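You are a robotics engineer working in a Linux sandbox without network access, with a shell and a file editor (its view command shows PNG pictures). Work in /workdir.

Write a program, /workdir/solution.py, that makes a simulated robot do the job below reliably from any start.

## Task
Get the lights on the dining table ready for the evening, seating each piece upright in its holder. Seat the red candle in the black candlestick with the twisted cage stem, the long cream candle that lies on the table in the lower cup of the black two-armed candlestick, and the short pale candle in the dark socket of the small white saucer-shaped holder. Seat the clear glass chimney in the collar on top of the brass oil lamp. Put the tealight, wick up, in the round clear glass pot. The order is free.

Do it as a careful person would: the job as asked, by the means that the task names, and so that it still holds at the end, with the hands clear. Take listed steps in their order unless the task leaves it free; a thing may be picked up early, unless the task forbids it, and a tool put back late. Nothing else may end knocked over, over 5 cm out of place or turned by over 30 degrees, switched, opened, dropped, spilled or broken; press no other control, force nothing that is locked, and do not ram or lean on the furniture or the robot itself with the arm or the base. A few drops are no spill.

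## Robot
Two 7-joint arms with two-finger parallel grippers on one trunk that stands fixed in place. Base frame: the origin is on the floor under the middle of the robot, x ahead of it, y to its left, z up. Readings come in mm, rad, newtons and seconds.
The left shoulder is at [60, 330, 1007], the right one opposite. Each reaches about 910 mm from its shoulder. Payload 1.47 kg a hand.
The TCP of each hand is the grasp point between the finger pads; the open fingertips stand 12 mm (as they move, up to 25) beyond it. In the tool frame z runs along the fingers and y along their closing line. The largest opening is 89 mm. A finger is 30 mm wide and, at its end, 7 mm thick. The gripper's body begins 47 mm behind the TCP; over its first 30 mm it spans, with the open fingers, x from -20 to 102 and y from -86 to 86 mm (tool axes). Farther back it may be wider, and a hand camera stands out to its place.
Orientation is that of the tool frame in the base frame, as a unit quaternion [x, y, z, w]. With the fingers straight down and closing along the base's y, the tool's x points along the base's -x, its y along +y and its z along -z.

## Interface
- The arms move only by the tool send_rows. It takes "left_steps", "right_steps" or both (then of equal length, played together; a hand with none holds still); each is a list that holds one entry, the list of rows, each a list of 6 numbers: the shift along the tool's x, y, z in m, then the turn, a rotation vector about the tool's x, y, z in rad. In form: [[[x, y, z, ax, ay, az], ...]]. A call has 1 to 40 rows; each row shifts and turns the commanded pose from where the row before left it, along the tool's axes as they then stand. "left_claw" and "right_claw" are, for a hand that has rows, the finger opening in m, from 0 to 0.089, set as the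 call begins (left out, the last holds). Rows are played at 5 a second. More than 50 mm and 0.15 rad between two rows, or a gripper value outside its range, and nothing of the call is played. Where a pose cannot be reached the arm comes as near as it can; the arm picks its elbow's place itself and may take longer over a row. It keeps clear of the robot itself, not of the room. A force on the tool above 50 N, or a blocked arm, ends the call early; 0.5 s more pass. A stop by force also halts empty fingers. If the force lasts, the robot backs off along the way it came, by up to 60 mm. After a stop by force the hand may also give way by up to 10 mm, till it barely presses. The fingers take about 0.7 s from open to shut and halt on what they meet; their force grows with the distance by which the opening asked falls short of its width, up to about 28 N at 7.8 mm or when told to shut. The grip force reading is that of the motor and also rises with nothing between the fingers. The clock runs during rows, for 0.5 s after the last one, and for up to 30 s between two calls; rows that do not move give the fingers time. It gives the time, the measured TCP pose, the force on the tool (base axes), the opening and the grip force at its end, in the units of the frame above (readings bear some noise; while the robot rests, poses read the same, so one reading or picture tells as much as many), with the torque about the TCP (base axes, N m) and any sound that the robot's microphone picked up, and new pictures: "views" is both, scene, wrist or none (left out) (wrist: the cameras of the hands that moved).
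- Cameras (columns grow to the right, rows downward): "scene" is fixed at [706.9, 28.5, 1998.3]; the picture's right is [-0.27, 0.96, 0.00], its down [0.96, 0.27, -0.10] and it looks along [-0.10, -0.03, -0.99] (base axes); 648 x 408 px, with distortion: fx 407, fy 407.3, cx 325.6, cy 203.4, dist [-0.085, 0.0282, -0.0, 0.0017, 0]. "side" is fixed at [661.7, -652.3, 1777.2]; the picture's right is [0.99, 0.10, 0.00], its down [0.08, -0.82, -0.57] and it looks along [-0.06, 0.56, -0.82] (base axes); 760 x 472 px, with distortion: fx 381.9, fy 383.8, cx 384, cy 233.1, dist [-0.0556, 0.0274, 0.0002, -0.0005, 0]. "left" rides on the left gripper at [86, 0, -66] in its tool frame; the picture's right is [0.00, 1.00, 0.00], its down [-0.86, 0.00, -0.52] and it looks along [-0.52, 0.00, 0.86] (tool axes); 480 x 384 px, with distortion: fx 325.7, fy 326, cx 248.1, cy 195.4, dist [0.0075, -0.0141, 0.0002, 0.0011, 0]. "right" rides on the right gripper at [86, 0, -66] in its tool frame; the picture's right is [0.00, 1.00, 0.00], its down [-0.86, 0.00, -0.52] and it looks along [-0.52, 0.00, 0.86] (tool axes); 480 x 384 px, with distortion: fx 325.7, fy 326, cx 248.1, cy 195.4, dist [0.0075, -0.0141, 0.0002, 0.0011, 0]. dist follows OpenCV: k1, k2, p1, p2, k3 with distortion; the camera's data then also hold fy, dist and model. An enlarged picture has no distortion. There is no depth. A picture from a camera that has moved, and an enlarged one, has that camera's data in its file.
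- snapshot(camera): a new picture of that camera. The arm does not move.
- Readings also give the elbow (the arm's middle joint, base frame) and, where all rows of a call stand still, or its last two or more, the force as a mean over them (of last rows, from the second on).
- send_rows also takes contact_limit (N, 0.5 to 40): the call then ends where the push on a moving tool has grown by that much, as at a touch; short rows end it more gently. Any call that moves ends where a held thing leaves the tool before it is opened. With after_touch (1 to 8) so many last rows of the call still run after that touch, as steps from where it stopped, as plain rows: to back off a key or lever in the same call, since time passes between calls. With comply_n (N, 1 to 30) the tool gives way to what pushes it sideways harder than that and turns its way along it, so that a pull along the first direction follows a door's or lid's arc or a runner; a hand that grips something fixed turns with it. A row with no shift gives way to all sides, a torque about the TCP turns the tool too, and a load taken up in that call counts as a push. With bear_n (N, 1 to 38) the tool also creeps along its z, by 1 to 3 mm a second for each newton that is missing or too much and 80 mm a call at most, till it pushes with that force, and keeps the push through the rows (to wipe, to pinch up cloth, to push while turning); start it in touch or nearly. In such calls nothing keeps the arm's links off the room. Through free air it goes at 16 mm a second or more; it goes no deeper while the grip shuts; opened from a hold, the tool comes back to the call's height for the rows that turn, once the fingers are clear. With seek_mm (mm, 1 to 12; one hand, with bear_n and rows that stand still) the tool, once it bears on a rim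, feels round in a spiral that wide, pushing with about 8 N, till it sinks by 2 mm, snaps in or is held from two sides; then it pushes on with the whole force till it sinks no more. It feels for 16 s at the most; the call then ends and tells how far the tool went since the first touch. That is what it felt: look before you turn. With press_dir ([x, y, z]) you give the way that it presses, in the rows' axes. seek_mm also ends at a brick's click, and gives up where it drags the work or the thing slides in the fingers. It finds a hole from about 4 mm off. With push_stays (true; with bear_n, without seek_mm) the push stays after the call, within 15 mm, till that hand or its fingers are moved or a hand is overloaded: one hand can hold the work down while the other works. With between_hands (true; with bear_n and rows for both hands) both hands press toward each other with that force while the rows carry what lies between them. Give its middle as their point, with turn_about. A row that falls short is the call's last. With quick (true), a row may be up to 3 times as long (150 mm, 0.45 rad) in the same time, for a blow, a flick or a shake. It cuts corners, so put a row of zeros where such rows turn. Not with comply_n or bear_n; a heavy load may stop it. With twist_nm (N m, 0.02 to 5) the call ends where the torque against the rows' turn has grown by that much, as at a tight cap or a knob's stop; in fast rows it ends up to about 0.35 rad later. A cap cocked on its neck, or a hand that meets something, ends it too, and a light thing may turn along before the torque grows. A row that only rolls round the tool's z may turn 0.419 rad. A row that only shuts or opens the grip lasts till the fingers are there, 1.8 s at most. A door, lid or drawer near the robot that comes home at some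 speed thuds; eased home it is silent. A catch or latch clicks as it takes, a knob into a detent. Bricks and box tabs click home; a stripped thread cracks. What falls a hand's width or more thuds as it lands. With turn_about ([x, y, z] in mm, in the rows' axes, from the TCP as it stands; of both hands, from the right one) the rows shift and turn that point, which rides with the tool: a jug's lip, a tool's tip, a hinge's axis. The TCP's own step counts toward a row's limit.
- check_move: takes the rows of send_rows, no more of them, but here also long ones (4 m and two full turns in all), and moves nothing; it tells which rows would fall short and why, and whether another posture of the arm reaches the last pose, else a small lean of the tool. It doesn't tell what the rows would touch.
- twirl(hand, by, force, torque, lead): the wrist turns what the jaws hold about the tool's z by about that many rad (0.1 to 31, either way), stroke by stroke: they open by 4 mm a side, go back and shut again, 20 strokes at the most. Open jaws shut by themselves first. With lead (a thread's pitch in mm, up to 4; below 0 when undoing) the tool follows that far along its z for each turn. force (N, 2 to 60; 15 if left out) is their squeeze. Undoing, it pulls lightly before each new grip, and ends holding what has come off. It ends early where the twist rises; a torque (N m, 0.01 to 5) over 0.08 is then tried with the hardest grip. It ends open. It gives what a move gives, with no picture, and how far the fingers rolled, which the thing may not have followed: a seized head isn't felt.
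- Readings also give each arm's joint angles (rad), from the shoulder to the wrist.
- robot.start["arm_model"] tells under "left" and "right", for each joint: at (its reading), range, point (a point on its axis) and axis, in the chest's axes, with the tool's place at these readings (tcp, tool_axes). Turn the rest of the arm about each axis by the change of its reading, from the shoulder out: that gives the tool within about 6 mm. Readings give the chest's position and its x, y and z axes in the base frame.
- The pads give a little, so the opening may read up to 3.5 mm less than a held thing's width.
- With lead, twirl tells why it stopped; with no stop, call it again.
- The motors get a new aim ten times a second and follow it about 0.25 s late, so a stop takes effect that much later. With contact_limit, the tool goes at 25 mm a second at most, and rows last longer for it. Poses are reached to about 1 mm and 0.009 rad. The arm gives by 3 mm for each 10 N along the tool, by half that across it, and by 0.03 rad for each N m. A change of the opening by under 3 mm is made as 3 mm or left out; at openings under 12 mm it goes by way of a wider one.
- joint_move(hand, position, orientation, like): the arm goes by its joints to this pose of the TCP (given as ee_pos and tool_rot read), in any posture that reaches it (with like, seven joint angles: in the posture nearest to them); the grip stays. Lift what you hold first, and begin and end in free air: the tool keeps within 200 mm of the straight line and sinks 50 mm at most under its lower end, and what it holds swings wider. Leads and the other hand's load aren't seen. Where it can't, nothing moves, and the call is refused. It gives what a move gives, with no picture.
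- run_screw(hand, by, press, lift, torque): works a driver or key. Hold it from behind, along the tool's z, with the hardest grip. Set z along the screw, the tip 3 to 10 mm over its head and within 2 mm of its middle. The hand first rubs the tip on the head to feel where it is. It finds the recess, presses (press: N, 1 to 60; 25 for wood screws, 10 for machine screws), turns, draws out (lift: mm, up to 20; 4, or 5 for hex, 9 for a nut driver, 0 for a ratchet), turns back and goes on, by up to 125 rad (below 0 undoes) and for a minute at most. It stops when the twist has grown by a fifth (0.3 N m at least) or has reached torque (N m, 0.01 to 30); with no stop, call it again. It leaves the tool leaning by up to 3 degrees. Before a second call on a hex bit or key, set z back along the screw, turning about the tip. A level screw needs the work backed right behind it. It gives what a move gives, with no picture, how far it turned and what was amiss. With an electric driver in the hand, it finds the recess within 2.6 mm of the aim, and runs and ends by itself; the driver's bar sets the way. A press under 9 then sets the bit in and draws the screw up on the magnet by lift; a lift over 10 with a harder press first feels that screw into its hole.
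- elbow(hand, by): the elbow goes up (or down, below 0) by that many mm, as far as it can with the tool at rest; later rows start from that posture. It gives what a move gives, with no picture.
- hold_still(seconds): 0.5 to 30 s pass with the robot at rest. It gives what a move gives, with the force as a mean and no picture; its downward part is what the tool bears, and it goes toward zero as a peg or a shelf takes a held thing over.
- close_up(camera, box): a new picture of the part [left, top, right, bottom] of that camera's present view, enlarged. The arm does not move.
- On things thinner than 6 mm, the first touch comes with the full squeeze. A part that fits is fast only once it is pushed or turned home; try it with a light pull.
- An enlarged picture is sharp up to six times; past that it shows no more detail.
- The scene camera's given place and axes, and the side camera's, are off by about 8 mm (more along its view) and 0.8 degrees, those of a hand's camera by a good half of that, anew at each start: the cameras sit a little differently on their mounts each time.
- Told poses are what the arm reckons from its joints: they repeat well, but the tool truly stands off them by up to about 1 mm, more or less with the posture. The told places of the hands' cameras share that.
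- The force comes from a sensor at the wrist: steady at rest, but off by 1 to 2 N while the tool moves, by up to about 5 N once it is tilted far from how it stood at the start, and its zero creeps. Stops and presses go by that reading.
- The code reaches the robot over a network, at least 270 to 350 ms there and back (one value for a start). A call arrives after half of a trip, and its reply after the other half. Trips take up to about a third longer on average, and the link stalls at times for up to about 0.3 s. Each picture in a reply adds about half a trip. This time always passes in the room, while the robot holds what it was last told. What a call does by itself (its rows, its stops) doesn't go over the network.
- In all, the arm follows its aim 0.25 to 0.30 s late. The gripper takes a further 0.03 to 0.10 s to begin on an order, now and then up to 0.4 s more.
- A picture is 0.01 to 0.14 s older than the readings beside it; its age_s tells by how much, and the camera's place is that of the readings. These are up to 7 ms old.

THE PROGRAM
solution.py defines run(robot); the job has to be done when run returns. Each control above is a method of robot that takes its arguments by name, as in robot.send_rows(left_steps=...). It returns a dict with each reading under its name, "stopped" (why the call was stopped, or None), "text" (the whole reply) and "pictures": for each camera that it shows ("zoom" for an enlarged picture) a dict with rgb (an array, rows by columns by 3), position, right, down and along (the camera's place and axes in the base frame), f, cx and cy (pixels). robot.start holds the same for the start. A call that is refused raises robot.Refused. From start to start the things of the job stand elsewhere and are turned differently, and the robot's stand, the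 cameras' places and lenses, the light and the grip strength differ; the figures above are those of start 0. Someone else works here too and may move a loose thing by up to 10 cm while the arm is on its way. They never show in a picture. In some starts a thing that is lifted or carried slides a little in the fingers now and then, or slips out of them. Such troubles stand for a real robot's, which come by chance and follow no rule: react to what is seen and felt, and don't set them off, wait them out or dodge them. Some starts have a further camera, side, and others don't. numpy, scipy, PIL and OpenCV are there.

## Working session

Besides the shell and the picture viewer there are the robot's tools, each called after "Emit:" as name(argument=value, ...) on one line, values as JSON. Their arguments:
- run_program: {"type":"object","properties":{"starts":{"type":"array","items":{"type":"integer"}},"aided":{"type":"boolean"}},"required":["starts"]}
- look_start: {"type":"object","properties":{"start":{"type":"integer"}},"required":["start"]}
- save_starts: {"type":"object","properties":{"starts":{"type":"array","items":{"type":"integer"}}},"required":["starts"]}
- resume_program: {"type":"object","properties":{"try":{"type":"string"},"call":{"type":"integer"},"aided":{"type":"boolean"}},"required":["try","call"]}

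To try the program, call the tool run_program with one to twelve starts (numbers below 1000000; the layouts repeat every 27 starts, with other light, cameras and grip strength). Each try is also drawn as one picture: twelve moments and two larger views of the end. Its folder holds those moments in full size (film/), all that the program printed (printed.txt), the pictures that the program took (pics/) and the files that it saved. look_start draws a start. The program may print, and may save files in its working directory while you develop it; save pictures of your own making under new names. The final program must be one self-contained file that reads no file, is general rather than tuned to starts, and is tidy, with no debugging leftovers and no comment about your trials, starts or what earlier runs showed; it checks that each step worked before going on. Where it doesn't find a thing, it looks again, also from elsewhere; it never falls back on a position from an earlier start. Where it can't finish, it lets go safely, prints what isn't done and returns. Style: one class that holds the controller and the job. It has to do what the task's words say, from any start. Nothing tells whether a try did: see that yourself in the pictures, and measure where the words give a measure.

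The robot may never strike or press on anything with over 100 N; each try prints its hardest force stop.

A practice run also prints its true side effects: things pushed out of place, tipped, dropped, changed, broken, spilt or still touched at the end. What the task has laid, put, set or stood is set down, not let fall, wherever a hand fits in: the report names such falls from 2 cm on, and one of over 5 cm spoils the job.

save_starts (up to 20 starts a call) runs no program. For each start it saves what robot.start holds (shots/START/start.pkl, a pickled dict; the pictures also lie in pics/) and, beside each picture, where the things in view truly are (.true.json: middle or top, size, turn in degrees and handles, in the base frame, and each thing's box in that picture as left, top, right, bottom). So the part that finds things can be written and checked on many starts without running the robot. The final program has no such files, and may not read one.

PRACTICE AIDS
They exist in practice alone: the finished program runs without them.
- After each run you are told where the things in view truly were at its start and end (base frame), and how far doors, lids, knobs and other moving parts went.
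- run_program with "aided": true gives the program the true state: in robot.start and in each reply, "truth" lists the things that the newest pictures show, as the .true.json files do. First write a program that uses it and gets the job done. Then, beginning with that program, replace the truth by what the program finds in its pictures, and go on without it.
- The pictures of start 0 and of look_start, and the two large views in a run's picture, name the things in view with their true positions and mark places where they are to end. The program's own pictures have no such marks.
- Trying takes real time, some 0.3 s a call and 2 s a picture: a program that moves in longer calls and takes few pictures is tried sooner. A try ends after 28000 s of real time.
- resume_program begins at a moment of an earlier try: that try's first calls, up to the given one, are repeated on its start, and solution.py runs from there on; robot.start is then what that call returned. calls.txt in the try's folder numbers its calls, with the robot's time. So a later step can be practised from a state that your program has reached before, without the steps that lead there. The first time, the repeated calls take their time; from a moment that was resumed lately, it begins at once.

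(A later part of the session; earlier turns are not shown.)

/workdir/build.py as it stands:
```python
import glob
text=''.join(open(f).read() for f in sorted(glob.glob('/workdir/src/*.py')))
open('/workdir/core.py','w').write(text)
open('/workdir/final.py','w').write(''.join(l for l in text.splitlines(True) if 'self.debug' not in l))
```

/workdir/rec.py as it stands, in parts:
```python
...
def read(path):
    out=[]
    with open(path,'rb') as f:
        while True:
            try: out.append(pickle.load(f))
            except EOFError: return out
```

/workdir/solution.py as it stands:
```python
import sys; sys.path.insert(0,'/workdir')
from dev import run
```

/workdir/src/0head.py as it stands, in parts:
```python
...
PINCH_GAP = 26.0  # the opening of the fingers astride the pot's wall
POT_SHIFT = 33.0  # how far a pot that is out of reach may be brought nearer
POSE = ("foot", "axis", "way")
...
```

```bash
cd /workdir; for d in runs/028_*; do echo == $d; grep -E "pot|take tea|lower|release|moved tea|!!" $d/dev.txt | cut -c1-170; done; cat a.txt
```

```text
== runs/028_start123
[38 92s]  relocate pot False [0.45 0.55] (array([-0.1,  0.5, -0.4]), 0)
[40 100s]   TRUTH moved pot [ 947. -209.  768.] [ 943. -207.  769.] 0 -7.0
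[41 104s]   TRUTH moved pot [ 943. -207.  769.] [ 910. -213.  773.] 0 -7.0
[42 106s]   TRUTH moved pot [ 910. -213.  773.] [ 910. -212.  769.] 0 -7.0
[47 110s]  relocate pot False [0.44 0.56] (array([-0.2,  0.8, -0.4]), 0)
[50 115s] take tealight right 44.0 7 -15.0 [-0.13  0.58  0.01  2.33  0.2  -0.58 -0.07]
[67 140s]  relocate pot False [0.72 1.2 ] (array([-0.8,  1.6, -0.4]), 0)
[69 145s]  relocate pot False [0.56 0.35] (array([-1. ,  1. , -0.4]), 0)
[71 152s]  lower 37.1 [-0.7, 1.1, 2.2]
[72 154s]  release, true (array([ 919., -210.,  814.]), 0, 23.0)
[73 155s]   TRUTH moved tealight [ 919. -210.  814.] [ 918. -209.  775.] 0 17.0
== runs/028_start15
[38 96s]  relocate pot False [0.52 0.62] (array([ 0.9, -0.7, -0.6]), 0)
[40 104s]   TRUTH moved pot [ 947. -209.  768.] [ 943. -210.  769.] 0 -9.0
[41 107s]   TRUTH moved pot [ 943. -210.  769.] [ 910. -215.  774.] 0 -9.0
[42 109s]   TRUTH moved pot [ 910. -215.  774.] [ 911. -215.  769.] 0 -9.0
[47 114s]  relocate pot False [0.69 0.78] (array([ 0.9, -0.6, -0.6]), 0)
[50 120s] take tealight right 44.0 7 -15.0 [-0.13  0.58  0.01  2.33  0.2  -0.58 -0.07]
[67 147s]  relocate pot False [0.74 1.55] (array([ 0.7, -0.6, -0.6]), 0)
[69 152s]  relocate pot False [0.66 0.4 ] (array([ 0. , -0.6, -0.6]), 0)
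[71 160s]  lower 36.1 [0.1, 0.1, -0.2]
[72 161s]  release, true (array([ 919., -212.,  815.]), 0, 29.0)
[73 163s]   TRUTH moved tealight [ 919. -212.  815.] [ 918. -213.  775.] 0 26.0
== runs/028_start42
[38 93s]  relocate pot False [0.54 0.57] (array([ 1.8, -0.4, -0.3]), 0)
[40 102s]   TRUTH moved pot [ 947. -209.  768.] [ 942. -210.  769.] 0 -9.0
[41 105s]   TRUTH moved pot [ 942. -210.  769.] [ 909. -214.  774.] 0 -9.0
[42 107s]   TRUTH moved pot [ 909. -214.  774.] [ 909. -214.  769.] 0 -9.0
[47 112s]  relocate pot False [0.54 0.58] (array([ 2.2,  0.3, -0.3]), 0)
[50 117s] take tealight right 44.0 7 -15.0 [-0.13  0.58  0.01  2.33  0.2  -0.57 -0.07]
[67 142s]  relocate pot False [0.66 1.62] (array([ 2.4,  0.5, -0.3]), 0)
[69 148s]  relocate pot False [0.46 0.34] (array([ 1.9,  0.7, -0.3]), 0)
[71 155s]  lower 37.1 [0.3, -1.0, 1.1]
[72 156s]  release, true (array([ 919., -211.,  814.]), 1, 25.0)
[73 158s]   TRUTH moved tealight [ 919. -211.  814.] [ 918. -208.  775.] 0 20.0
== runs/028_start69
[38 97s]  relocate pot False [0.73 1.13] (array([0.9, 0.6, 1.7]), 0)
[40 105s]   TRUTH moved pot [ 947. -209.  768.] [ 940. -210.  769.] 0 -11.0
[41 109s]   TRUTH moved pot [ 940. -210.  769.] [ 905. -215.  769.] 0 -23.0
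[47 116s]  relocate pot True [0.7 1.2] (array([-2.1,  0.6,  1.7]), 0)
[50 122s] take tealight right 44.0 7 -15.0 [-0.13  0.57  0.02  2.33  0.21 -0.57 -0.08]
[67 150s]  relocate pot False [0.7  2.14] (array([1.1, 1.1, 1.7]), 0)
[69 156s]  relocate pot False [0.74 0.46] (array([1.2, 1. , 1.7]), 0)
[71 163s]  lower 37.5 [0.1, -0.1, 1.0]
[72 164s]  release, true (array([ 914., -212.,  815.]), 0, 29.0)
[73 166s]   TRUTH moved tealight [ 914. -212.  815.] [ 914. -212.  775.] 0 29.0
== runs/028_start96
[38 95s]  relocate pot False [0.73 0.72] (array([1.3, 0.1, 0.3]), 0)
[40 104s]   TRUTH moved pot [ 947. -209.  768.] [ 943. -209.  769.] 0 -8.0
[41 107s]   TRUTH moved pot [ 943. -209.  769.] [ 912. -213.  774.] 0 -8.0
[42 109s]   TRUTH moved pot [ 912. -213.  774.] [ 911. -213.  769.] 0 -8.0
[47 113s]  relocate pot False [0.69 0.7 ] (array([1.1, 1. , 0.3]), 0)
[50 119s] take tealight right 44.0 7 -15.0 [-0.13  0.58  0.01  2.33  0.2  -0.57 -0.07]
[67 145s]  relocate pot False [0.75 1.51] (array([1.5, 1. , 0.3]), 0)
[69 151s]  relocate pot False [0.59 0.37] (array([0.7, 1.4, 0.3]), 0)
[71 158s]  lower 35.8 [2.3, -0.3, 1.5]
[72 159s]  release, true (array([ 919., -212.,  814.]), 0, 30.0)
[73 161s]   TRUTH moved tealight [ 919. -212.  814.] [ 918. -213.  775.] 0 29.0
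15 pot 870 tea 596 direct 5.1 right 44 1s
15 pot 880 tea 596 direct 6.5 right 40 1s
15 pot 890 tea 596 none | draw 1.1 36 1 40 [-32.7  -4.5  -0. ] -> direct 4.2 44 6s
15 pot 905 tea 596 none | draw 1.7 36 1 30 [-32.7  -4.5  -0. ] -> direct 5.3 44 6s
15 pot 920 tea 596 none | no draw 4s
15 pot 930 tea 596 none | no draw 4s
2 pot 870 tea 541 direct 5.1 right 44 1s
2 pot 880 tea 541 direct 6.5 right 40 1s
2 pot 890 tea 541 none | draw 1.1 -31 -1 40 [-33.    1.1  -0. ] -> direct 4.1 44 9s
2 pot 905 tea 541 none | draw 1.7 -31 -1 30 [-33.    1.1  -0. ] -> direct 5.3 44 9s
2 pot 920 tea 541 none | no draw 7s
2 pot 930 tea 541 none | no draw 7s
13 pot 870 tea 566 direct 5.0 right 44 1s
13 pot 880 tea 566 direct 6.5 right 40 1s
13 pot 890 tea 566 none | draw 1.1 -32 -1 40 [-32.9   2.2  -0. ] -> direct 4.1 44 6s
13 pot 905 tea 566 none | draw 1.7 -32 -1 30 [-32.9   2.2  -0. ] -> direct 5.2 44 6s
13 pot 920 tea 566 none | no draw 4s
13 pot 930 tea 566 none | no draw 4s
22 pot 870 tea 553 direct 5.1 right 44 1s
22 pot 880 tea 553 direct 6.6 right 40 1s
22 pot 890 tea 553 none | draw 1.1 39 1 40 [-32.5  -5.8  -0. ] -> direct 4.1 44 8s
22 pot 905 tea 553 none | draw 1.7 39 1 30 [-32.5  -5.8  -0. ] -> direct 5.3 44 8s
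22 pot 920 tea 553 none | no draw 7s
22 pot 930 tea 553 none | no draw 7s
```

```bash
cd /workdir && sed -i 's/^POT_SHIFT = 33.0/POT_SHIFT = 30.0/' src/0head.py && python3 build.py && echo Tea40 > mode.txt && python3 t29.py a
```

```text
0 pot 804 tea 714 direct 2.0 right 60 1s
1 pot 815 tea 515 direct 2.7 right 52 1s
2 pot 741 tea 541 direct 1.2 right 68 1s
3 pot 809 tea 797 direct 3.9 right 52 1s
4 pot 762 tea 755 direct 1.2 right 68 1s
5 pot 801 tea 655 direct 1.9 right 60 1s
6 pot 747 tea 758 direct 1.2 right 68 1s
7 pot 835 tea 732 direct 2.9 right 52 1s
8 pot 724 tea 804 direct 2.3 right 60 1s
9 pot 584 tea 593 direct 1.2 right 68 1s
10 pot 828 tea 758 direct 2.7 right 52 1s
11 pot 815 tea 580 direct 2.7 right 52 1s
12 pot 791 tea 601 direct 1.8 right 60 1s
13 pot 813 tea 566 direct 2.6 right 52 1s
14 pot 783 tea 838 direct 2.8 right 52 1s
15 pot 895 tea 596 none | draw 1.2 36 1 30 [-29.7  -4.1  -0. ] -> direct 4.7 44 7s
16 pot 773 tea 635 direct 1.7 right 60 1s
17 pot 778 tea 637 direct 1.7 right 60 1s
18 pot 749 tea 497 direct 1.2 right 68 1s
19 pot 764 tea 571 direct 1.3 right 68 1s
20 pot 804 tea 628 direct 2.1 right 60 1s
21 pot 785 tea 540 direct 1.8 right 60 1s
22 pot 865 tea 553 direct 4.6 right 44 1s
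23 pot 772 tea 565 direct 1.7 right 68 1s
24 pot 808 tea 530 direct 2.3 right 60 1s
25 pot 851 tea 737 direct 4.1 right 44 1s
26 pot 599 tea 711 direct 3.0 right 78 1s
```

Emit:
run_program(starts=[22,25,7], aided=true)

```text
start 22: the program ran to its end; ended at 131 s after 60 calls; force stops 0; side effects: none; picture: runs/029_start22/film.png
truly, at the start (base frame, mm): spare candle middle [630.0, 30.0, 770.0], turned -180.0 degrees; twisted candlestick socket top [910.0, 350.0, 995.0], turned -180.0 degrees; spare candle middle [710.0, -50.0, 770.0], turned -180.0 degrees; twin candlestick low socket top [884.0, 168.0, 1006.0], turned 180.0 degrees; candle middle [640.0, 395.0, 770.0], turned -180.0 degrees; chamberstick socket top [760.0, 290.0, 772.0], turned 120.0 degrees; lamp chimney middle [760.0, 168.0, 845.0], turned 170.0 degrees; lamp gallery top [790.0, 50.0, 900.0], turned 180.0 degrees; tealight middle [613.0, -307.0, 767.0], turned 140.0 degrees; glass pot top [911.0, -177.0, 768.0], turned 139.0 degrees
truly, at the end (base frame, mm): spare candle middle [630.0, 30.0, 770.0], turned -180.0 degrees; twisted candlestick socket top [910.0, 350.0, 995.0], turned -180.0 degrees; spare candle middle [710.0, -50.0, 770.0], turned -180.0 degrees; twin candlestick low socket top [884.0, 168.0, 1006.0], turned 180.0 degrees; candle middle [640.0, 395.0, 770.0], turned -180.0 degrees; chamberstick socket top [760.0, 290.0, 772.0], turned 120.0 degrees; lamp chimney middle [760.0, 168.0, 845.0], turned 170.0 degrees; lamp gallery top [790.0, 50.0, 900.0], turned 180.0 degrees; tealight middle [919.0, -174.0, 775.0], turned -152.0 degrees; glass pot top [911.0, -178.0, 768.0], turned 139.0 degrees
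truly, parts that move: lamp wick wheel turns from 0 (shut) to 90 (open) degrees: 0 at the start, 0 to 0 on the way, 0 at the end
{'tealight'}

start 25: the program ran to its end; ended at 135 s after 60 calls; force stops 0; side effects: none; picture: runs/029_start25/film.png
truly, at the start (base frame, mm): spare candle middle [630.0, 30.0, 770.0], turned 180.0 degrees; twisted candlestick socket top [910.0, 350.0, 995.0], turned 180.0 degrees; spare candle middle [710.0, -50.0, 770.0], turned 180.0 degrees; twin candlestick low socket top [884.0, 167.0, 1006.0], turned 180.0 degrees; candle middle [640.0, 395.0, 770.0], turned 180.0 degrees; chamberstick socket top [760.0, 290.0, 772.0], turned 120.0 degrees; lamp chimney middle [604.0, 190.0, 845.0], turned -67.0 degrees; lamp gallery top [790.0, 50.0, 900.0], turned 180.0 degrees; tealight middle [760.0, -100.0, 767.0], turned 137.0 degrees; glass pot top [910.0, -293.0, 768.0], turned -125.0 degrees
truly, at the end (base frame, mm): spare candle middle [630.0, 30.0, 770.0], turned 180.0 degrees; twisted candlestick socket top [910.0, 350.0, 995.0], turned 180.0 degrees; spare candle middle [710.0, -50.0, 770.0], turned 180.0 degrees; twin candlestick low socket top [884.0, 167.0, 1006.0], turned 180.0 degrees; candle middle [640.0, 395.0, 770.0], turned 180.0 degrees; chamberstick socket top [760.0, 290.0, 772.0], turned 120.0 degrees; lamp chimney middle [604.0, 190.0, 845.0], turned -67.0 degrees; lamp gallery top [790.0, 50.0, 900.0], turned 180.0 degrees; tealight middle [923.0, -297.0, 775.0], turned 131.0 degrees; glass pot top [910.0, -293.0, 768.0], turned -125.0 degrees
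truly, parts that move: lamp wick wheel turns from 0 (shut) to 90 (open) degrees: 0 at the start, 0 to 0 on the way, 0 at the end
{'tealight'}

start 7: the program ran to its end; ended at 127 s after 60 calls; force stops 0; side effects: none; picture: runs/029_start7/film.png
truly, at the start (base frame, mm): spare candle middle [580.0, -20.0, 770.0], turned 180.0 degrees; twisted candlestick socket top [860.0, 300.0, 995.0], turned 180.0 degrees; spare candle middle [660.0, -100.0, 770.0], turned 180.0 degrees; twin candlestick low socket top [834.0, 118.0, 1006.0], turned 180.0 degrees; candle middle [590.0, 345.0, 770.0], turned 180.0 degrees; chamberstick socket top [710.0, 240.0, 772.0], turned 120.0 degrees; lamp chimney middle [740.0, 109.0, 845.0], turned -112.0 degrees; lamp gallery top [740.0, 0.0, 900.0], turned 180.0 degrees; tealight middle [788.0, -402.0, 767.0], turned 122.0 degrees; glass pot top [895.0, -338.0, 768.0], turned 95.0 degrees
truly, at the end (base frame, mm): spare candle middle [580.0, -20.0, 770.0], turned 180.0 degrees; twisted candlestick socket top [860.0, 300.0, 995.0], turned 180.0 degrees; spare candle middle [660.0, -100.0, 770.0], turned 180.0 degrees; twin candlestick low socket top [834.0, 118.0, 1006.0], turned 180.0 degrees; candle middle [590.0, 345.0, 770.0], turned 180.0 degrees; chamberstick socket top [710.0, 240.0, 772.0], turned 120.0 degrees; lamp chimney middle [740.0, 109.0, 845.0], turned -112.0 degrees; lamp gallery top [740.0, 0.0, 900.0], turned 180.0 degrees; tealight middle [903.0, -344.0, 775.0], turned 127.0 degrees; glass pot top [894.0, -339.0, 768.0], turned 95.0 degrees
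truly, parts that move: lamp wick wheel turns from 0 (shut) to 90 (open) degrees: 0 at the start, 0 to 0 on the way, 0 at the end
{'tealight'}
```

```bash
cd /workdir; for d in runs/029_*; do echo == $d; grep -E "moved pot|take tea|lower|release|moved tea|!!" $d/dev.txt | cut -c1-170; done; python3 build.py && cp final.py solution.py && cp final.py solution_v30.py && rm -rf src_v30 && cp -r src src_v30 && awk 'length>120' solution.py | wc -l && grep -n "debug\|open(" solution.py; python3 -c "import ast;ast.parse(open('/workdir/solution.py').read())"; python3 -m pyflakes solution.py 2>&1 | head
```

```text
== runs/029_start22
[32 50s] take tealight right 40.0 8 -60.0 [ 0.16  0.54  0.17  2.02 -1.34  0.97  2.39]
[52 118s]  lower 38.6 [0.6, 0.5, 0.9]
[53 119s]  release, true (array([ 920., -175.,  816.]), 0, -150.0)
[54 121s]   TRUTH moved tealight [ 920. -175.  816.] [ 919. -174.  775.] 0 -151.0
== runs/029_start25
[32 52s] take tealight right 40.0 8 0.0 [ 0.84  0.98 -0.49  1.72  0.49 -0.24  0.18]
[53 124s]  lower 38.5 [0.8, -0.7, 1.1]
[54 125s]  release, true (array([ 921., -294.,  816.]), 0, 131.0)
[55 127s]   TRUTH moved tealight [ 921. -294.  816.] [ 923. -297.  775.] 0 131.0
== runs/029_start7
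[32 50s] take tealight right 40.0 8 0.0 [-0.22  0.87  0.07  1.79 -0.28 -0.38  0.1 ]
[53 116s]  lower 43.0 [0.3, 0.2, 1.3]
[54 118s]  release, true (array([ 904., -341.,  820.]), 0, 122.0)
[55 119s]   TRUTH moved tealight [ 904. -341.  820.] [ 903. -344.  775.] 0 127.0
0
python3.13: No module named pyflakes
```

Emit:
run_program(starts=[124,125,126,127,128,129,130,131,132,133,134,150])

```text
start 124: the program ran to its end; ended at 448 s after 219 calls; force stops 0; side effects: none; picture: runs/030_start124/film.png
truly, at the start (base frame, mm): spare candle middle [580.0, -20.0, 770.0], turned -180.0 degrees; twisted candlestick socket top [860.0, 300.0, 995.0], turned -180.0 degrees; spare candle middle [660.0, -100.0, 770.0], turned -180.0 degrees; twin candlestick low socket top [834.0, 118.0, 1006.0], turned 180.0 degrees; candle middle [590.0, 345.0, 770.0], turned -180.0 degrees; chamberstick socket top [710.0, 240.0, 772.0], turned 120.0 degrees; lamp chimney middle [657.0, 99.0, 845.0], turned -10.0 degrees; lamp gallery top [740.0, 0.0, 900.0], turned 180.0 degrees; tealight middle [693.0, -382.0, 767.0], turned 24.0 degrees; glass pot top [811.0, -148.0, 768.0], turned 108.0 degrees
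truly, at the end (base frame, mm): spare candle middle [859.0, 301.0, 1095.0], turned 71.0 degrees; twisted candlestick socket top [860.0, 300.0, 995.0], turned -180.0 degrees; spare candle middle [834.0, 118.0, 1106.0], turned 58.0 degrees; twin candlestick low socket top [834.0, 118.0, 1006.0], turned -180.0 degrees; candle middle [711.0, 239.0, 837.0], turned 34.0 degrees; chamberstick socket top [710.0, 240.0, 772.0], turned 120.0 degrees; lamp chimney middle [740.0, 0.0, 985.0], turned 17.0 degrees; lamp gallery top [740.0, 0.0, 900.0], turned 180.0 degrees; tealight middle [823.0, -142.0, 775.0], turned 48.0 degrees; glass pot top [811.0, -148.0, 768.0], turned 108.0 degrees
truly, parts that move: lamp wick wheel turns from 0 (shut) to 90 (open) degrees: 0 at the start, 0 to 0 on the way, 0 at the end
All five pieces are seated.

start 125: the program ran to its end; ended at 813 s after 375 calls; force stops 0; side effects: none; picture: runs/030_start125/film.png
truly, at the start (base frame, mm): spare candle middle [630.0, 30.0, 770.0], turned 180.0 degrees; twisted candlestick socket top [910.0, 350.0, 995.0], turned 180.0 degrees; spare candle middle [710.0, -50.0, 770.0], turned 180.0 degrees; twin candlestick low socket top [884.0, 167.0, 1006.0], turned 180.0 degrees; candle middle [640.0, 395.0, 770.0], turned 180.0 degrees; chamberstick socket top [760.0, 290.0, 772.0], turned 120.0 degrees; lamp chimney middle [659.0, 182.0, 845.0], turned -68.0 degrees; lamp gallery top [790.0, 50.0, 900.0], turned 180.0 degrees; tealight middle [697.0, -328.0, 767.0], turned 43.0 degrees; glass pot top [831.0, -229.0, 768.0], turned -74.0 degrees
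truly, at the end (base frame, mm): spare candle middle [911.0, 349.0, 1095.0], turned 83.0 degrees; twisted candlestick socket top [910.0, 350.0, 995.0], turned 180.0 degrees; spare candle middle [884.0, 168.0, 1106.0], turned 62.0 degrees; twin candlestick low socket top [884.0, 167.0, 1006.0], turned 180.0 degrees; candle middle [761.0, 290.0, 837.0], turned 35.0 degrees; chamberstick socket top [760.0, 290.0, 772.0], turned 120.0 degrees; lamp chimney middle [674.0, -190.0, 786.0], turned 42.0 degrees; lamp gallery top [790.0, 50.0, 900.0], turned 180.0 degrees; tealight middle [841.0, -229.0, 775.0], turned 51.0 degrees; glass pot top [831.0, -230.0, 768.0], turned -74.0 degrees
truly, parts that move: lamp wick wheel turns from 0 (shut) to 90 (open) degrees: 0 at the start, 0 to 0 on the way, 0 at the end
Setback: the chimney and its holder are not seen together
Setback: the chimney and its holder are not seen together
Setback: the chimney and its holder are not seen together
Setback: the chimney and its holder are not seen together
Setback: the chimney and its holder are not seen together
Setback: the chimney and its holder are not seen together
Setback: the fingers did not get the chimney
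Setback: not found: chimney
Not seated: chimney

start 126: the program ran to its end; ended at 780 s after 417 calls; force stops 0; side effects: none; picture: runs/030_start126/film.png
truly, at the start (base frame, mm): spare candle middle [580.0, -20.0, 770.0], turned 180.0 degrees; twisted candlestick socket top [860.0, 300.0, 995.0], turned 180.0 degrees; spare candle middle [660.0, -100.0, 770.0], turned 180.0 degrees; twin candlestick low socket top [834.0, 118.0, 1006.0], turned 180.0 degrees; candle middle [590.0, 345.0, 770.0], turned 180.0 degrees; chamberstick socket top [710.0, 240.0, 772.0], turned 120.0 degrees; lamp chimney middle [701.0, 110.0, 845.0], turned 10.0 degrees; lamp gallery top [740.0, 0.0, 900.0], turned 180.0 degrees; tealight middle [557.0, -351.0, 767.0], turned -51.0 degrees; glass pot top [807.0, -389.0, 768.0], turned -150.0 degrees
truly, at the end (base frame, mm): spare candle middle [580.0, -20.0, 770.0], turned 180.0 degrees; twisted candlestick socket top [860.0, 300.0, 995.0], turned 180.0 degrees; spare candle middle [835.0, 119.0, 1106.0], turned 50.0 degrees; twin candlestick low socket top [834.0, 118.0, 1006.0], turned 180.0 degrees; candle middle [710.0, 241.0, 837.0], turned 34.0 degrees; chamberstick socket top [710.0, 240.0, 772.0], turned 120.0 degrees; lamp chimney middle [742.0, 0.0, 985.0], turned 32.0 degrees; lamp gallery top [740.0, 0.0, 900.0], turned 180.0 degrees; tealight middle [817.0, -388.0, 775.0], turned -120.0 degrees; glass pot top [807.0, -389.0, 768.0], turned -150.0 degrees
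truly, parts that move: lamp wick wheel turns from 0 (shut) to 90 (open) degrees: 0 at the start, 0 to 0 on the way, 0 at the end
Setback: not found: twisted stick
Setback: not found: twisted stick
Not seated: red candle

start 127: the program ran to its end; ended at 435 s after 218 calls; force stops 0; side effects: none; picture: runs/030_start127/film.png
truly, at the start (base frame, mm): spare candle middle [580.0, -20.0, 770.0], turned 180.0 degrees; twisted candlestick socket top [860.0, 300.0, 995.0], turned 180.0 degrees; spare candle middle [660.0, -100.0, 770.0], turned 180.0 degrees; twin candlestick low socket top [834.0, 118.0, 1006.0], turned 180.0 degrees; candle middle [590.0, 345.0, 770.0], turned 180.0 degrees; chamberstick socket top [710.0, 240.0, 772.0], turned 120.0 degrees; lamp chimney middle [657.0, 104.0, 845.0], turned -143.0 degrees; lamp gallery top [740.0, 0.0, 900.0], turned 180.0 degrees; tealight middle [618.0, -451.0, 767.0], turned 27.0 degrees; glass pot top [820.0, -251.0, 768.0], turned 98.0 degrees
truly, at the end (base frame, mm): spare candle middle [860.0, 299.0, 1095.0], turned 71.0 degrees; twisted candlestick socket top [860.0, 300.0, 995.0], turned 180.0 degrees; spare candle middle [834.0, 118.0, 1106.0], turned 59.0 degrees; twin candlestick low socket top [834.0, 118.0, 1006.0], turned 180.0 degrees; candle middle [711.0, 239.0, 837.0], turned 35.0 degrees; chamberstick socket top [710.0, 240.0, 772.0], turned 120.0 degrees; lamp chimney middle [740.0, 0.0, 985.0], turned -118.0 degrees; lamp gallery top [740.0, 0.0, 900.0], turned 180.0 degrees; tealight middle [828.0, -250.0, 775.0], turned 44.0 degrees; glass pot top [820.0, -251.0, 768.0], turned 98.0 degrees
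truly, parts that move: lamp wick wheel turns from 0 (shut) to 90 (open) degrees: 0 at the start, 0 to 0 on the way, 0 at the end
All five pieces are seated.

start 128: the program ran to its end; ended at 447 s after 236 calls; force stops 0; side effects: none; picture: runs/030_start128/film.png
truly, at the start (base frame, mm): spare candle middle [630.0, -70.0, 770.0], turned -180.0 degrees; twisted candlestick socket top [910.0, 250.0, 995.0], turned -180.0 degrees; spare candle middle [710.0, -150.0, 770.0], turned -180.0 degrees; twin candlestick low socket top [884.0, 68.0, 1006.0], turned 180.0 degrees; candle middle [640.0, 295.0, 770.0], turned -180.0 degrees; chamberstick socket top [760.0, 190.0, 772.0], turned 120.0 degrees; lamp chimney middle [680.0, 86.0, 845.0], turned 70.0 degrees; lamp gallery top [790.0, -50.0, 900.0], turned 180.0 degrees; tealight middle [686.0, -377.0, 767.0], turned -5.0 degrees; glass pot top [863.0, -372.0, 768.0], turned 105.0 degrees
truly, at the end (base frame, mm): spare candle middle [910.0, 251.0, 1095.0], turned 88.0 degrees; twisted candlestick socket top [910.0, 250.0, 995.0], turned -180.0 degrees; spare candle middle [884.0, 68.0, 1106.0], turned 65.0 degrees; twin candlestick low socket top [884.0, 68.0, 1006.0], turned 180.0 degrees; candle middle [759.0, 190.0, 837.0], turned 60.0 degrees; chamberstick socket top [760.0, 190.0, 772.0], turned 120.0 degrees; lamp chimney middle [791.0, -50.0, 985.0], turned 66.0 degrees; lamp gallery top [790.0, -50.0, 900.0], turned -180.0 degrees; tealight middle [872.0, -374.0, 775.0], turned -15.0 degrees; glass pot top [862.0, -373.0, 768.0], turned 106.0 degrees
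truly, parts that move: lamp wick wheel turns from 0 (shut) to 90 (open) degrees: 0 at the start, 0 to 0 on the way, 0 at the end
All five pieces are seated.

start 129: the program ran to its end; ended at 457 s after 223 calls; force stops 0; side effects: none; picture: runs/030_start129/film.png
truly, at the start (base frame, mm): spare candle middle [580.0, -70.0, 770.0], turned -180.0 degrees; twisted candlestick socket top [860.0, 250.0, 995.0], turned -180.0 degrees; spare candle middle [660.0, -150.0, 770.0], turned -180.0 degrees; twin candlestick low socket top [834.0, 68.0, 1006.0], turned 180.0 degrees; candle middle [590.0, 295.0, 770.0], turned -180.0 degrees; chamberstick socket top [710.0, 190.0, 772.0], turned 120.0 degrees; lamp chimney middle [724.0, 69.0, 845.0], turned -33.0 degrees; lamp gallery top [740.0, -50.0, 900.0], turned 180.0 degrees; tealight middle [585.0, -456.0, 767.0], turned -55.0 degrees; glass pot top [844.0, -292.0, 768.0], turned 132.0 degrees
truly, at the end (base frame, mm): spare candle middle [860.0, 251.0, 1095.0], turned 69.0 degrees; twisted candlestick socket top [860.0, 250.0, 995.0], turned -180.0 degrees; spare candle middle [834.0, 67.0, 1106.0], turned 57.0 degrees; twin candlestick low socket top [834.0, 68.0, 1006.0], turned 180.0 degrees; candle middle [710.0, 191.0, 837.0], turned 30.0 degrees; chamberstick socket top [710.0, 190.0, 772.0], turned 120.0 degrees; lamp chimney middle [741.0, -49.0, 985.0], turned -24.0 degrees; lamp gallery top [740.0, -50.0, 900.0], turned 180.0 degrees; tealight middle [552.0, -547.0, 767.0], turned -55.0 degrees; glass pot top [816.0, -298.0, 768.0], turned 128.0 degrees
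truly, parts that move: lamp wick wheel turns from 0 (shut) to 90 (open) degrees: 0 at the start, 0 to 0 on the way, 0 at the end
Setback: no hand can take the tealight and seat it
Setback: no hand can take the tealight and seat it
Setback: no hand can take the tealight and seat it
Setback: no hand can take the tealight and seat it
Not seated: tealight

start 130: the program ran to its end; ended at 461 s after 220 calls; force stops 0; side effects: none; picture: runs/030_start130/film.png
truly, at the start (base frame, mm): spare candle middle [630.0, 30.0, 770.0], turned 180.0 degrees; twisted candlestick socket top [910.0, 350.0, 995.0], turned 180.0 degrees; spare candle middle [710.0, -50.0, 770.0], turned 180.0 degrees; twin candlestick low socket top [884.0, 167.0, 1006.0], turned 180.0 degrees; candle middle [640.0, 395.0, 770.0], turned 180.0 degrees; chamberstick socket top [760.0, 290.0, 772.0], turned 120.0 degrees; lamp chimney middle [760.0, 168.0, 845.0], turned 170.0 degrees; lamp gallery top [790.0, 50.0, 900.0], turned 180.0 degrees; tealight middle [613.0, -307.0, 767.0], turned 140.0 degrees; glass pot top [911.0, -177.0, 768.0], turned 138.0 degrees
truly, at the end (base frame, mm): spare candle middle [910.0, 350.0, 1095.0], turned 76.0 degrees; twisted candlestick socket top [910.0, 350.0, 995.0], turned 180.0 degrees; spare candle middle [884.0, 168.0, 1106.0], turned 68.0 degrees; twin candlestick low socket top [884.0, 167.0, 1006.0], turned 180.0 degrees; candle middle [760.0, 290.0, 837.0], turned 39.0 degrees; chamberstick socket top [760.0, 290.0, 772.0], turned 120.0 degrees; lamp chimney middle [790.0, 49.0, 985.0], turned 180.0 degrees; lamp gallery top [790.0, 50.0, 900.0], turned 180.0 degrees; tealight middle [918.0, -171.0, 775.0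], turned -137.0 degrees; glass pot top [911.0, -177.0, 768.0], turned 138.0 degrees
truly, parts that move: lamp wick wheel turns from 0 (shut) to 90 (open) degrees: 0 at the start, 0 to 0 on the way, 0 at the end
All five pieces are seated.

start 131: the program ran to its end; ended at 508 s after 261 calls; force stops 0; side effects: none; picture: runs/030_start131/film.png
truly, at the start (base frame, mm): spare candle middle [580.0, -20.0, 770.0], turned 180.0 degrees; twisted candlestick socket top [860.0, 300.0, 995.0], turned 180.0 degrees; spare candle middle [660.0, -100.0, 770.0], turned 180.0 degrees; twin candlestick low socket top [834.0, 118.0, 1006.0], turned 180.0 degrees; candle middle [590.0, 345.0, 770.0], turned 180.0 degrees; chamberstick socket top [710.0, 240.0, 772.0], turned 120.0 degrees; lamp chimney middle [572.0, 207.0, 845.0], turned 22.0 degrees; lamp gallery top [740.0, 0.0, 900.0], turned 180.0 degrees; tealight middle [612.0, -210.0, 767.0], turned -23.0 degrees; glass pot top [831.0, -377.0, 768.0], turned 38.0 degrees
truly, at the end (base frame, mm): spare candle middle [860.0, 300.0, 1095.0], turned 62.0 degrees; twisted candlestick socket top [860.0, 300.0, 995.0], turned 180.0 degrees; spare candle middle [833.0, 118.0, 1106.0], turned 54.0 degrees; twin candlestick low socket top [834.0, 118.0, 1006.0], turned 180.0 degrees; candle middle [711.0, 239.0, 837.0], turned 36.0 degrees; chamberstick socket top [710.0, 240.0, 772.0], turned 120.0 degrees; lamp chimney middle [739.0, 1.0, 985.0], turned 61.0 degrees; lamp gallery top [740.0, 0.0, 900.0], turned 180.0 degrees; tealight middle [839.0, -376.0, 775.0], turned -98.0 degrees; glass pot top [831.0, -378.0, 768.0], turned 38.0 degrees
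truly, parts that move: lamp wick wheel turns from 0 (shut) to 90 (open) degrees: 0 at the start, 0 to 0 on the way, 0 at the end
Setback: the tealight slipped out of the fingers
All five pieces are seated.

start 132: the program ran to its end; ended at 438 s after 218 calls; force stops 0; side effects: none; picture: runs/030_start132/film.png
truly, at the start (base frame, mm): spare candle middle [580.0, 30.0, 770.0], turned -180.0 degrees; twisted candlestick socket top [860.0, 350.0, 995.0], turned -180.0 degrees; spare candle middle [660.0, -50.0, 770.0], turned -180.0 degrees; twin candlestick low socket top [834.0, 168.0, 1006.0], turned 180.0 degrees; candle middle [590.0, 395.0, 770.0], turned -180.0 degrees; chamberstick socket top [710.0, 290.0, 772.0], turned 120.0 degrees; lamp chimney middle [584.0, 245.0, 845.0], turned -102.0 degrees; lamp gallery top [740.0, 50.0, 900.0], turned 180.0 degrees; tealight middle [581.0, -232.0, 767.0], turned 88.0 degrees; glass pot top [861.0, -228.0, 768.0], turned -154.0 degrees
truly, at the end (base frame, mm): spare candle middle [860.0, 351.0, 1095.0], turned 76.0 degrees; twisted candlestick socket top [860.0, 350.0, 995.0], turned 180.0 degrees; spare candle middle [834.0, 168.0, 1106.0], turned 63.0 degrees; twin candlestick low socket top [834.0, 168.0, 1006.0], turned -180.0 degrees; candle middle [711.0, 290.0, 837.0], turned 39.0 degrees; chamberstick socket top [710.0, 290.0, 772.0], turned 120.0 degrees; lamp chimney middle [740.0, 51.0, 985.0], turned -75.0 degrees; lamp gallery top [740.0, 50.0, 900.0], turned -180.0 degrees; tealight middle [865.0, -225.0, 775.0], turned 4.0 degrees; glass pot top [860.0, -226.0, 768.0], turned -154.0 degrees
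truly, parts that move: lamp wick wheel turns from 0 (shut) to 90 (open) degrees: 0 at the start, 0 to 0 on the way, 0 at the end
All five pieces are seated.

start 133: the program ran to its end; ended at 443 s after 219 calls; force stops 0; side effects: none; picture: runs/030_start133/film.png
truly, at the start (base frame, mm): spare candle middle [630.0, 30.0, 770.0], turned 180.0 degrees; twisted candlestick socket top [910.0, 350.0, 995.0], turned 180.0 degrees; spare candle middle [710.0, -50.0, 770.0], turned 180.0 degrees; twin candlestick low socket top [884.0, 167.0, 1006.0], turned 180.0 degrees; candle middle [640.0, 395.0, 770.0], turned 180.0 degrees; chamberstick socket top [760.0, 290.0, 772.0], turned 120.0 degrees; lamp chimney middle [604.0, 190.0, 845.0], turned -67.0 degrees; lamp gallery top [790.0, 50.0, 900.0], turned 180.0 degrees; tealight middle [760.0, -100.0, 767.0], turned 137.0 degrees; glass pot top [910.0, -293.0, 768.0], turned -125.0 degrees
truly, at the end (base frame, mm): spare candle middle [909.0, 349.0, 1095.0], turned 91.0 degrees; twisted candlestick socket top [910.0, 350.0, 995.0], turned 180.0 degrees; spare candle middle [885.0, 167.0, 1106.0], turned 67.0 degrees; twin candlestick low socket top [884.0, 167.0, 1006.0], turned 180.0 degrees; candle middle [760.0, 290.0, 837.0], turned 39.0 degrees; chamberstick socket top [760.0, 290.0, 772.0], turned 120.0 degrees; lamp chimney middle [789.0, 50.0, 985.0], turned -29.0 degrees; lamp gallery top [790.0, 50.0, 900.0], turned 180.0 degrees; tealight middle [923.0, -294.0, 775.0], turned 132.0 degrees; glass pot top [910.0, -293.0, 768.0], turned -125.0 degrees
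truly, parts that move: lamp wick wheel turns from 0 (shut) to 90 (open) degrees: 0 at the start, 0 to 0 on the way, 0 at the end
All five pieces are seated.

start 134: the program ran to its end; ended at 431 s after 217 calls; force stops 0; side effects: none; picture: runs/030_start134/film.png
truly, at the start (base frame, mm): spare candle middle [580.0, -70.0, 770.0], turned 180.0 degrees; twisted candlestick socket top [860.0, 250.0, 995.0], turned 180.0 degrees; spare candle middle [660.0, -150.0, 770.0], turned 180.0 degrees; twin candlestick low socket top [834.0, 68.0, 1006.0], turned 180.0 degrees; candle middle [590.0, 295.0, 770.0], turned 180.0 degrees; chamberstick socket top [710.0, 190.0, 772.0], turned 120.0 degrees; lamp chimney middle [723.0, 68.0, 845.0], turned 28.0 degrees; lamp gallery top [740.0, -50.0, 900.0], turned 180.0 degrees; tealight middle [768.0, -398.0, 767.0], turned 80.0 degrees; glass pot top [658.0, -358.0, 768.0], turned 15.0 degrees
truly, at the end (base frame, mm): spare candle middle [860.0, 251.0, 1095.0], turned 68.0 degrees; twisted candlestick socket top [860.0, 250.0, 995.0], turned 180.0 degrees; spare candle middle [833.0, 68.0, 1106.0], turned 56.0 degrees; twin candlestick low socket top [834.0, 68.0, 1006.0], turned 180.0 degrees; candle middle [710.0, 190.0, 837.0], turned 30.0 degrees; chamberstick socket top [710.0, 190.0, 772.0], turned 120.0 degrees; lamp chimney middle [741.0, -51.0, 985.0], turned 36.0 degrees; lamp gallery top [740.0, -50.0, 900.0], turned 180.0 degrees; tealight middle [669.0, -357.0, 775.0], turned 82.0 degrees; glass pot top [660.0, -357.0, 768.0], turned 15.0 degrees
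truly, parts that move: lamp wick wheel turns from 0 (shut) to 90 (open) degrees: 0 at the start, 0 to 0 on the way, 0 at the end
All five pieces are seated.

start 150: the program ran to its end; ended at 570 s after 282 calls; force stops 0; side effects: none; picture: runs/030_start150/film.png
truly, at the start (base frame, mm): spare candle middle [580.0, -120.0, 770.0], turned -180.0 degrees; twisted candlestick socket top [860.0, 200.0, 995.0], turned -180.0 degrees; spare candle middle [660.0, -200.0, 770.0], turned -180.0 degrees; twin candlestick low socket top [834.0, 18.0, 1006.0], turned 180.0 degrees; candle middle [590.0, 245.0, 770.0], turned -180.0 degrees; chamberstick socket top [710.0, 140.0, 772.0], turned 120.0 degrees; lamp chimney middle [588.0, 71.0, 845.0], turned -171.0 degrees; lamp gallery top [740.0, -100.0, 900.0], turned 180.0 degrees; tealight middle [646.0, -440.0, 767.0], turned 7.0 degrees; glass pot top [947.0, -209.0, 768.0], turned -4.0 degrees
truly, at the end (base frame, mm): spare candle middle [861.0, 200.0, 1095.0], turned 64.0 degrees; twisted candlestick socket top [860.0, 200.0, 995.0], turned -180.0 degrees; spare candle middle [834.0, 18.0, 1106.0], turned 106.0 degrees; twin candlestick low socket top [834.0, 18.0, 1006.0], turned -180.0 degrees; candle middle [710.0, 140.0, 837.0], turned 26.0 degrees; chamberstick socket top [710.0, 140.0, 772.0], turned 120.0 degrees; lamp chimney middle [740.0, -99.0, 985.0], turned 147.0 degrees; lamp gallery top [740.0, -100.0, 900.0], turned -180.0 degrees; tealight middle [924.0, -205.0, 775.0], turned 30.0 degrees; glass pot top [913.0, -211.0, 768.0], turned -7.0 degrees
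truly, parts that move: lamp wick wheel turns from 0 (shut) to 90 (open) degrees: 0 at the start, 0 to 0 on the way, 0 at the end
Setback: the short candle is no longer where it was
All five pieces are seated.
```

```bash
cd /workdir; cat replay.py; cat rp.py; cat rec.py; cat off.py; cat mont.py; ls runs/030_start125 runs/030_start125/pics | head -40; ls runs/030_start125/pics | wc -l; head -60 runs/030_start125/calls.txt | cut -c1-150
```

```text
"""Replays a logged try through the current code as long as the calls agree; stops at a call number."""
import sys,pickle,numpy as np,cv2,glob,os
from rec import read
from rp import rundir
class Stop(BaseException): pass
class Replay:
    Refused=ValueError
    def __init__(s,L,upto): s.L=L; s.start=L[0][2]; s.n=0; s.upto=upto
    def __getattr__(s,n):
        def f(**kw):
            if s.n>=s.upto or s.n+1>=len(s.L): raise Stop()
            s.n+=1; m,k,r=s.L[s.n]
            if m!=n: print('diverged at',s.n,m,n); raise Stop()
            if not isinstance(r,dict): raise ValueError(r)
            return r
        return f
KEYS=('things','held','mounts','bias','table','table_edge','seated','setbacks','doubted')
def load(run):
    from off import Fake
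    import core
    d=rundir(run); L=read(d+'/log.pkl'); S=dict(read(d+'/states.pkl'))
    def at(i):
        """the job as it was just after call i"""
        j=core.TableLights(Fake(L[0][2]))
        for n,k,r in L[1:i+1]:
            if isinstance(r,dict): j.state.update(r)
        for k,v in pickle.loads(S[i]).items(): setattr(j,k,v)
        return j
    def view(i):
        j=at(i); v=j.make_view(L[i][1]['camera'],list(L[i][2]['pictures'].values())[0]); v['i']=i
        if v['camera'] in core.HANDS: j.note_bias(v) if hasattr(j,'note_bias') else None
        return v
    return L,at,view
if __name__=='__main__':
    import dev
    d=rundir(sys.argv[1]); L=read(d+'/log.pkl'); os.chdir(d); dev.Dev.dump=lambda *a:None
    try: dev.Dev(Replay(L,int(sys.argv[2]))).run()
    except Stop: pass
import pickle,numpy as np,time,sys,glob,cv2
from rec import read
from core import *
from off import things_from, Fake
from mont import grid
np.set_printoptions(precision=2,suppress=True,linewidth=200)
def rundir(a): return sorted(glob.glob('runs/*'))[-1] if a=='-' else sorted(glob.glob('runs/'+a))[-1]
def views_of(run,upto=None,cls=TableLights):
    L=read(rundir(run)+'/log.pkl'); j=cls(Fake(L[0][2])); views=[]
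    for i,(n,k,r) in enumerate(L[1:upto],1):
        if not isinstance(r,dict): continue
        j.state.update(r)
        if n in('snapshot','close_up'):
            v=j.make_view(k['camera'],list(r['pictures'].values())[0]); v['i']=i; views.append(v)
    return j,views,L
def draw(j,v,things,scale=1.0,col=(0,255,255)):
    im=np.ascontiguousarray(v['rgb'][...,::-1].clip(0,255).astype(np.uint8)); im=cv2.resize(im,None,fx=scale,fy=scale,interpolation=cv2.INTER_CUBIC)
    for n,t in things.items():
        p,a,ok=j.outline(v,j.edges[n],t['foot'][None],t['axis'][None],t.get('way',UP)[None])
        p=p[0][ok[0]]; p=p[(p-v['at'])@v['axes'][:,2]>10]
        for q in j.project(v,p):
            q=((q+.5)*scale-.5).round().astype(int)
            if 0<=q[0]<im.shape[1] and 0<=q[1]<im.shape[0]: cv2.circle(im,tuple(map(int,q)),0 if scale<1.5 else 1,col,-1)
    return im
def calibrated(run):
    j,views,L=views_of(run); j.mounts,j.table,d=pickle.load(open(rundir(run)+'/cal.pkl','rb'))
    views=[j.corrected(v,j.mounts[v['camera']]+(d[k] if k<len(d) else 0)) for k,v in enumerate(views)]
    j.table_edge=j.find_table_edge(views[:12])
    from tab import truth
    T=things_from(list(truth(int(run.split('start')[1]))[1].values()))
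    return j,views,L,T
import pickle
class Rec:
    """Wraps the robot and logs all calls."""
    def __init__(s,r): s._r=r; s.start=r.start; s.Refused=r.Refused; s._f=open('log.pkl','wb'); pickle.dump(('start',{},r.start),s._f); s._f.flush(); s.n=0
    def __getattr__(s,n):
        def f(**kw):
            try: rep=getattr(s._r,n)(**kw)
            except s._r.Refused as e:
                pickle.dump((n,kw,str(e)),s._f); s._f.flush(); s.n+=1; raise
            s.n+=1; pickle.dump((n,kw,rep),s._f); s._f.flush(); return rep
        return f
def read(path):
    out=[]
    with open(path,'rb') as f:
        while True:
            try: out.append(pickle.load(f))
            except EOFError: return out
import pickle,numpy as np,time,sys
from tab import truth
import core
from core import *
NAMES={'twisted candlestick socket':'twisted stick','twin candlestick low socket':'twin stick','candle':'short candle','chamberstick socket':'saucer','lamp chimney':'chimney','lamp gallery':'lamp','tealight':'tealight','glass pot':'pot'}
def things_from(T):
    out={}; sp=sorted([t for t in T if t['name']=='spare candle'],key=lambda t:t['centre'][0])
    for t in T:
        n=NAMES.get(t['name']) or (('red candle' if t is sp[0] else 'cream candle') if t['name']=='spare candle' else None)
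        if n is None or (n=='pot' and 'top' not in t): continue
        if 'top' in t: out[n]=dict(foot=np.array([*t['top'][:2],760.]),axis=UP.copy())
        else:
            a=np.array([0,1.,0]) if t['tilt']>45 else UP.copy()
            out[n]=dict(foot=np.array(t['centre'])-a*PIECES[n]['length']/2,axis=a)
            if t['tilt']<45: out[n]['foot'][2]=760
    if 'twin stick' in out: out['twin stick']['way']=unit([40,-36,0])
    return out
class Fake:
    Refused=ValueError
    def __init__(s,st): s.start=st
def job(i):
    s,T=truth(i); j=TableLights(Fake(s)); j.things=things_from(list(T.values())); j.table_edge=j.things['lamp']['foot'][0]-240
    for h in HANDS: j.state[h+'_joint angles']=REST+[-.15,0,0,0,0,0,0]
    return j
if __name__=='__main__':
  for i in map(int,sys.argv[1:]):
    j=job(i); print('start',i)
    for n in PIECES:
        t=time.time(); p=j.plan_job(n)
        if p:
            s=j.plan_seating(p[1],j.load_in(n,j.grasp(n,p[2])),p[3])
            print(f'  {n:13}',round(p[0],2),p[1],np.degrees(p[2][0]).round(),p[2][1],np.degrees(p[2][2]).round(),p[3].round(1),'|',round(s[0],2),np.degrees(s[1]).round(),s[2].round(1),round(time.time()-t,1))
        else: print('  ',n,None,round(time.time()-t,1))
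        j.things[n]=dict(foot=j.seat_of(n),axis=UP.copy())
import pickle,cv2,numpy as np,sys
def load(i): return pickle.load(open(f'shots/{i}/start.pkl','rb'))
def grid(ims,n):
    h=max(i.shape[0] for i in ims); w=max(i.shape[1] for i in ims)
    ims=[cv2.copyMakeBorder(i,0,h-i.shape[0],0,w-i.shape[1],cv2.BORDER_CONSTANT) for i in ims]
    while len(ims)%n: ims.append(np.zeros_like(ims[0]))
    return np.vstack([np.hstack(ims[k:k+n]) for k in range(0,len(ims),n)])
if __name__=='__main__':
    cam=sys.argv[1]; ids=list(map(int,sys.argv[2:]))
    ims=[]
    for i in ids:
        im=np.ascontiguousarray(load(i)['pictures'][cam]['rgb'][...,::-1]); cv2.putText(im,str(i),(5,20),0,0.7,(0,255,255),2); ims.append(im)
    cv2.imwrite('v/m.png',grid(ims,3))
runs/030_start125:
calls.txt
film
film.png
pics
printed.txt
solution.py

runs/030_start125/pics:
000_left.json
000_left.png
000_right.json
000_right.png
000_scene.json
000_scene.png
000_side.json
000_side.png
006_left.json
006_left.png
009_left.json
009_left.png
011_left.json
011_left.png
014_left.json
014_left.png
016_left.json
016_left.png
023_right.json
023_right.png
025_right.json
025_right.png
028_right.json
028_right.png
030_right.json
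030_right.png
033_right.json
033_right.png
037_zoom.json
037_zoom.png
038_zoom.json
316
1 2.8 s joint_move
2 5.0 s joint_move
3 6.5 s send_rows
4 10.5 s joint_move
5 10.8 s snapshot
6 13.8 s joint_move
7 14.2 s snapshot
8 16.6 s joint_move
9 16.9 s snapshot
10 20.0 s joint_move
11 20.3 s snapshot
12 23.3 s joint_move
13 23.7 s snapshot
14 26.2 s joint_move
15 28.6 s joint_move
16 30.1 s send_rows
17 34.1 s joint_move
18 34.4 s snapshot
19 37.4 s joint_move
20 37.8 s snapshot
21 40.1 s joint_move
22 40.5 s snapshot
23 43.4 s joint_move
24 43.8 s snapshot
25 47.0 s joint_move
26 47.4 s snapshot
27 49.8 s joint_move
28 52.3 s joint_move
29 52.6 s close_up
30 53.1 s close_up
31 83.7 s close_up
32 84.3 s close_up
33 87.4 s send_rows
34 89.7 s joint_move
35 90.1 s close_up
36 90.6 s close_up
37 91.2 s snapshot
38 95.3 s send_rows
39 95.6 s snapshot
40 99.7 s send_rows
41 102.4 s send_rows
42 104.1 s send_rows
43 106.3 s send_rows
44 108.5 s joint_move
45 110.2 s joint_move
46 110.5 s close_up
47 111.1 s close_up
48 111.7 s snapshot
49 116.4 s send_rows
50 119.8 s joint_move
51 120.2 s snapshot
52 120.7 s close_up
53 127.3 s send_rows
54 130.4 s joint_move
55 132.3 s joint_move
56 132.7 s close_up
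57 133.2 s close_up
58 133.9 s snapshot
59 138.6 s send_rows
60 142.0 s joint_move
```

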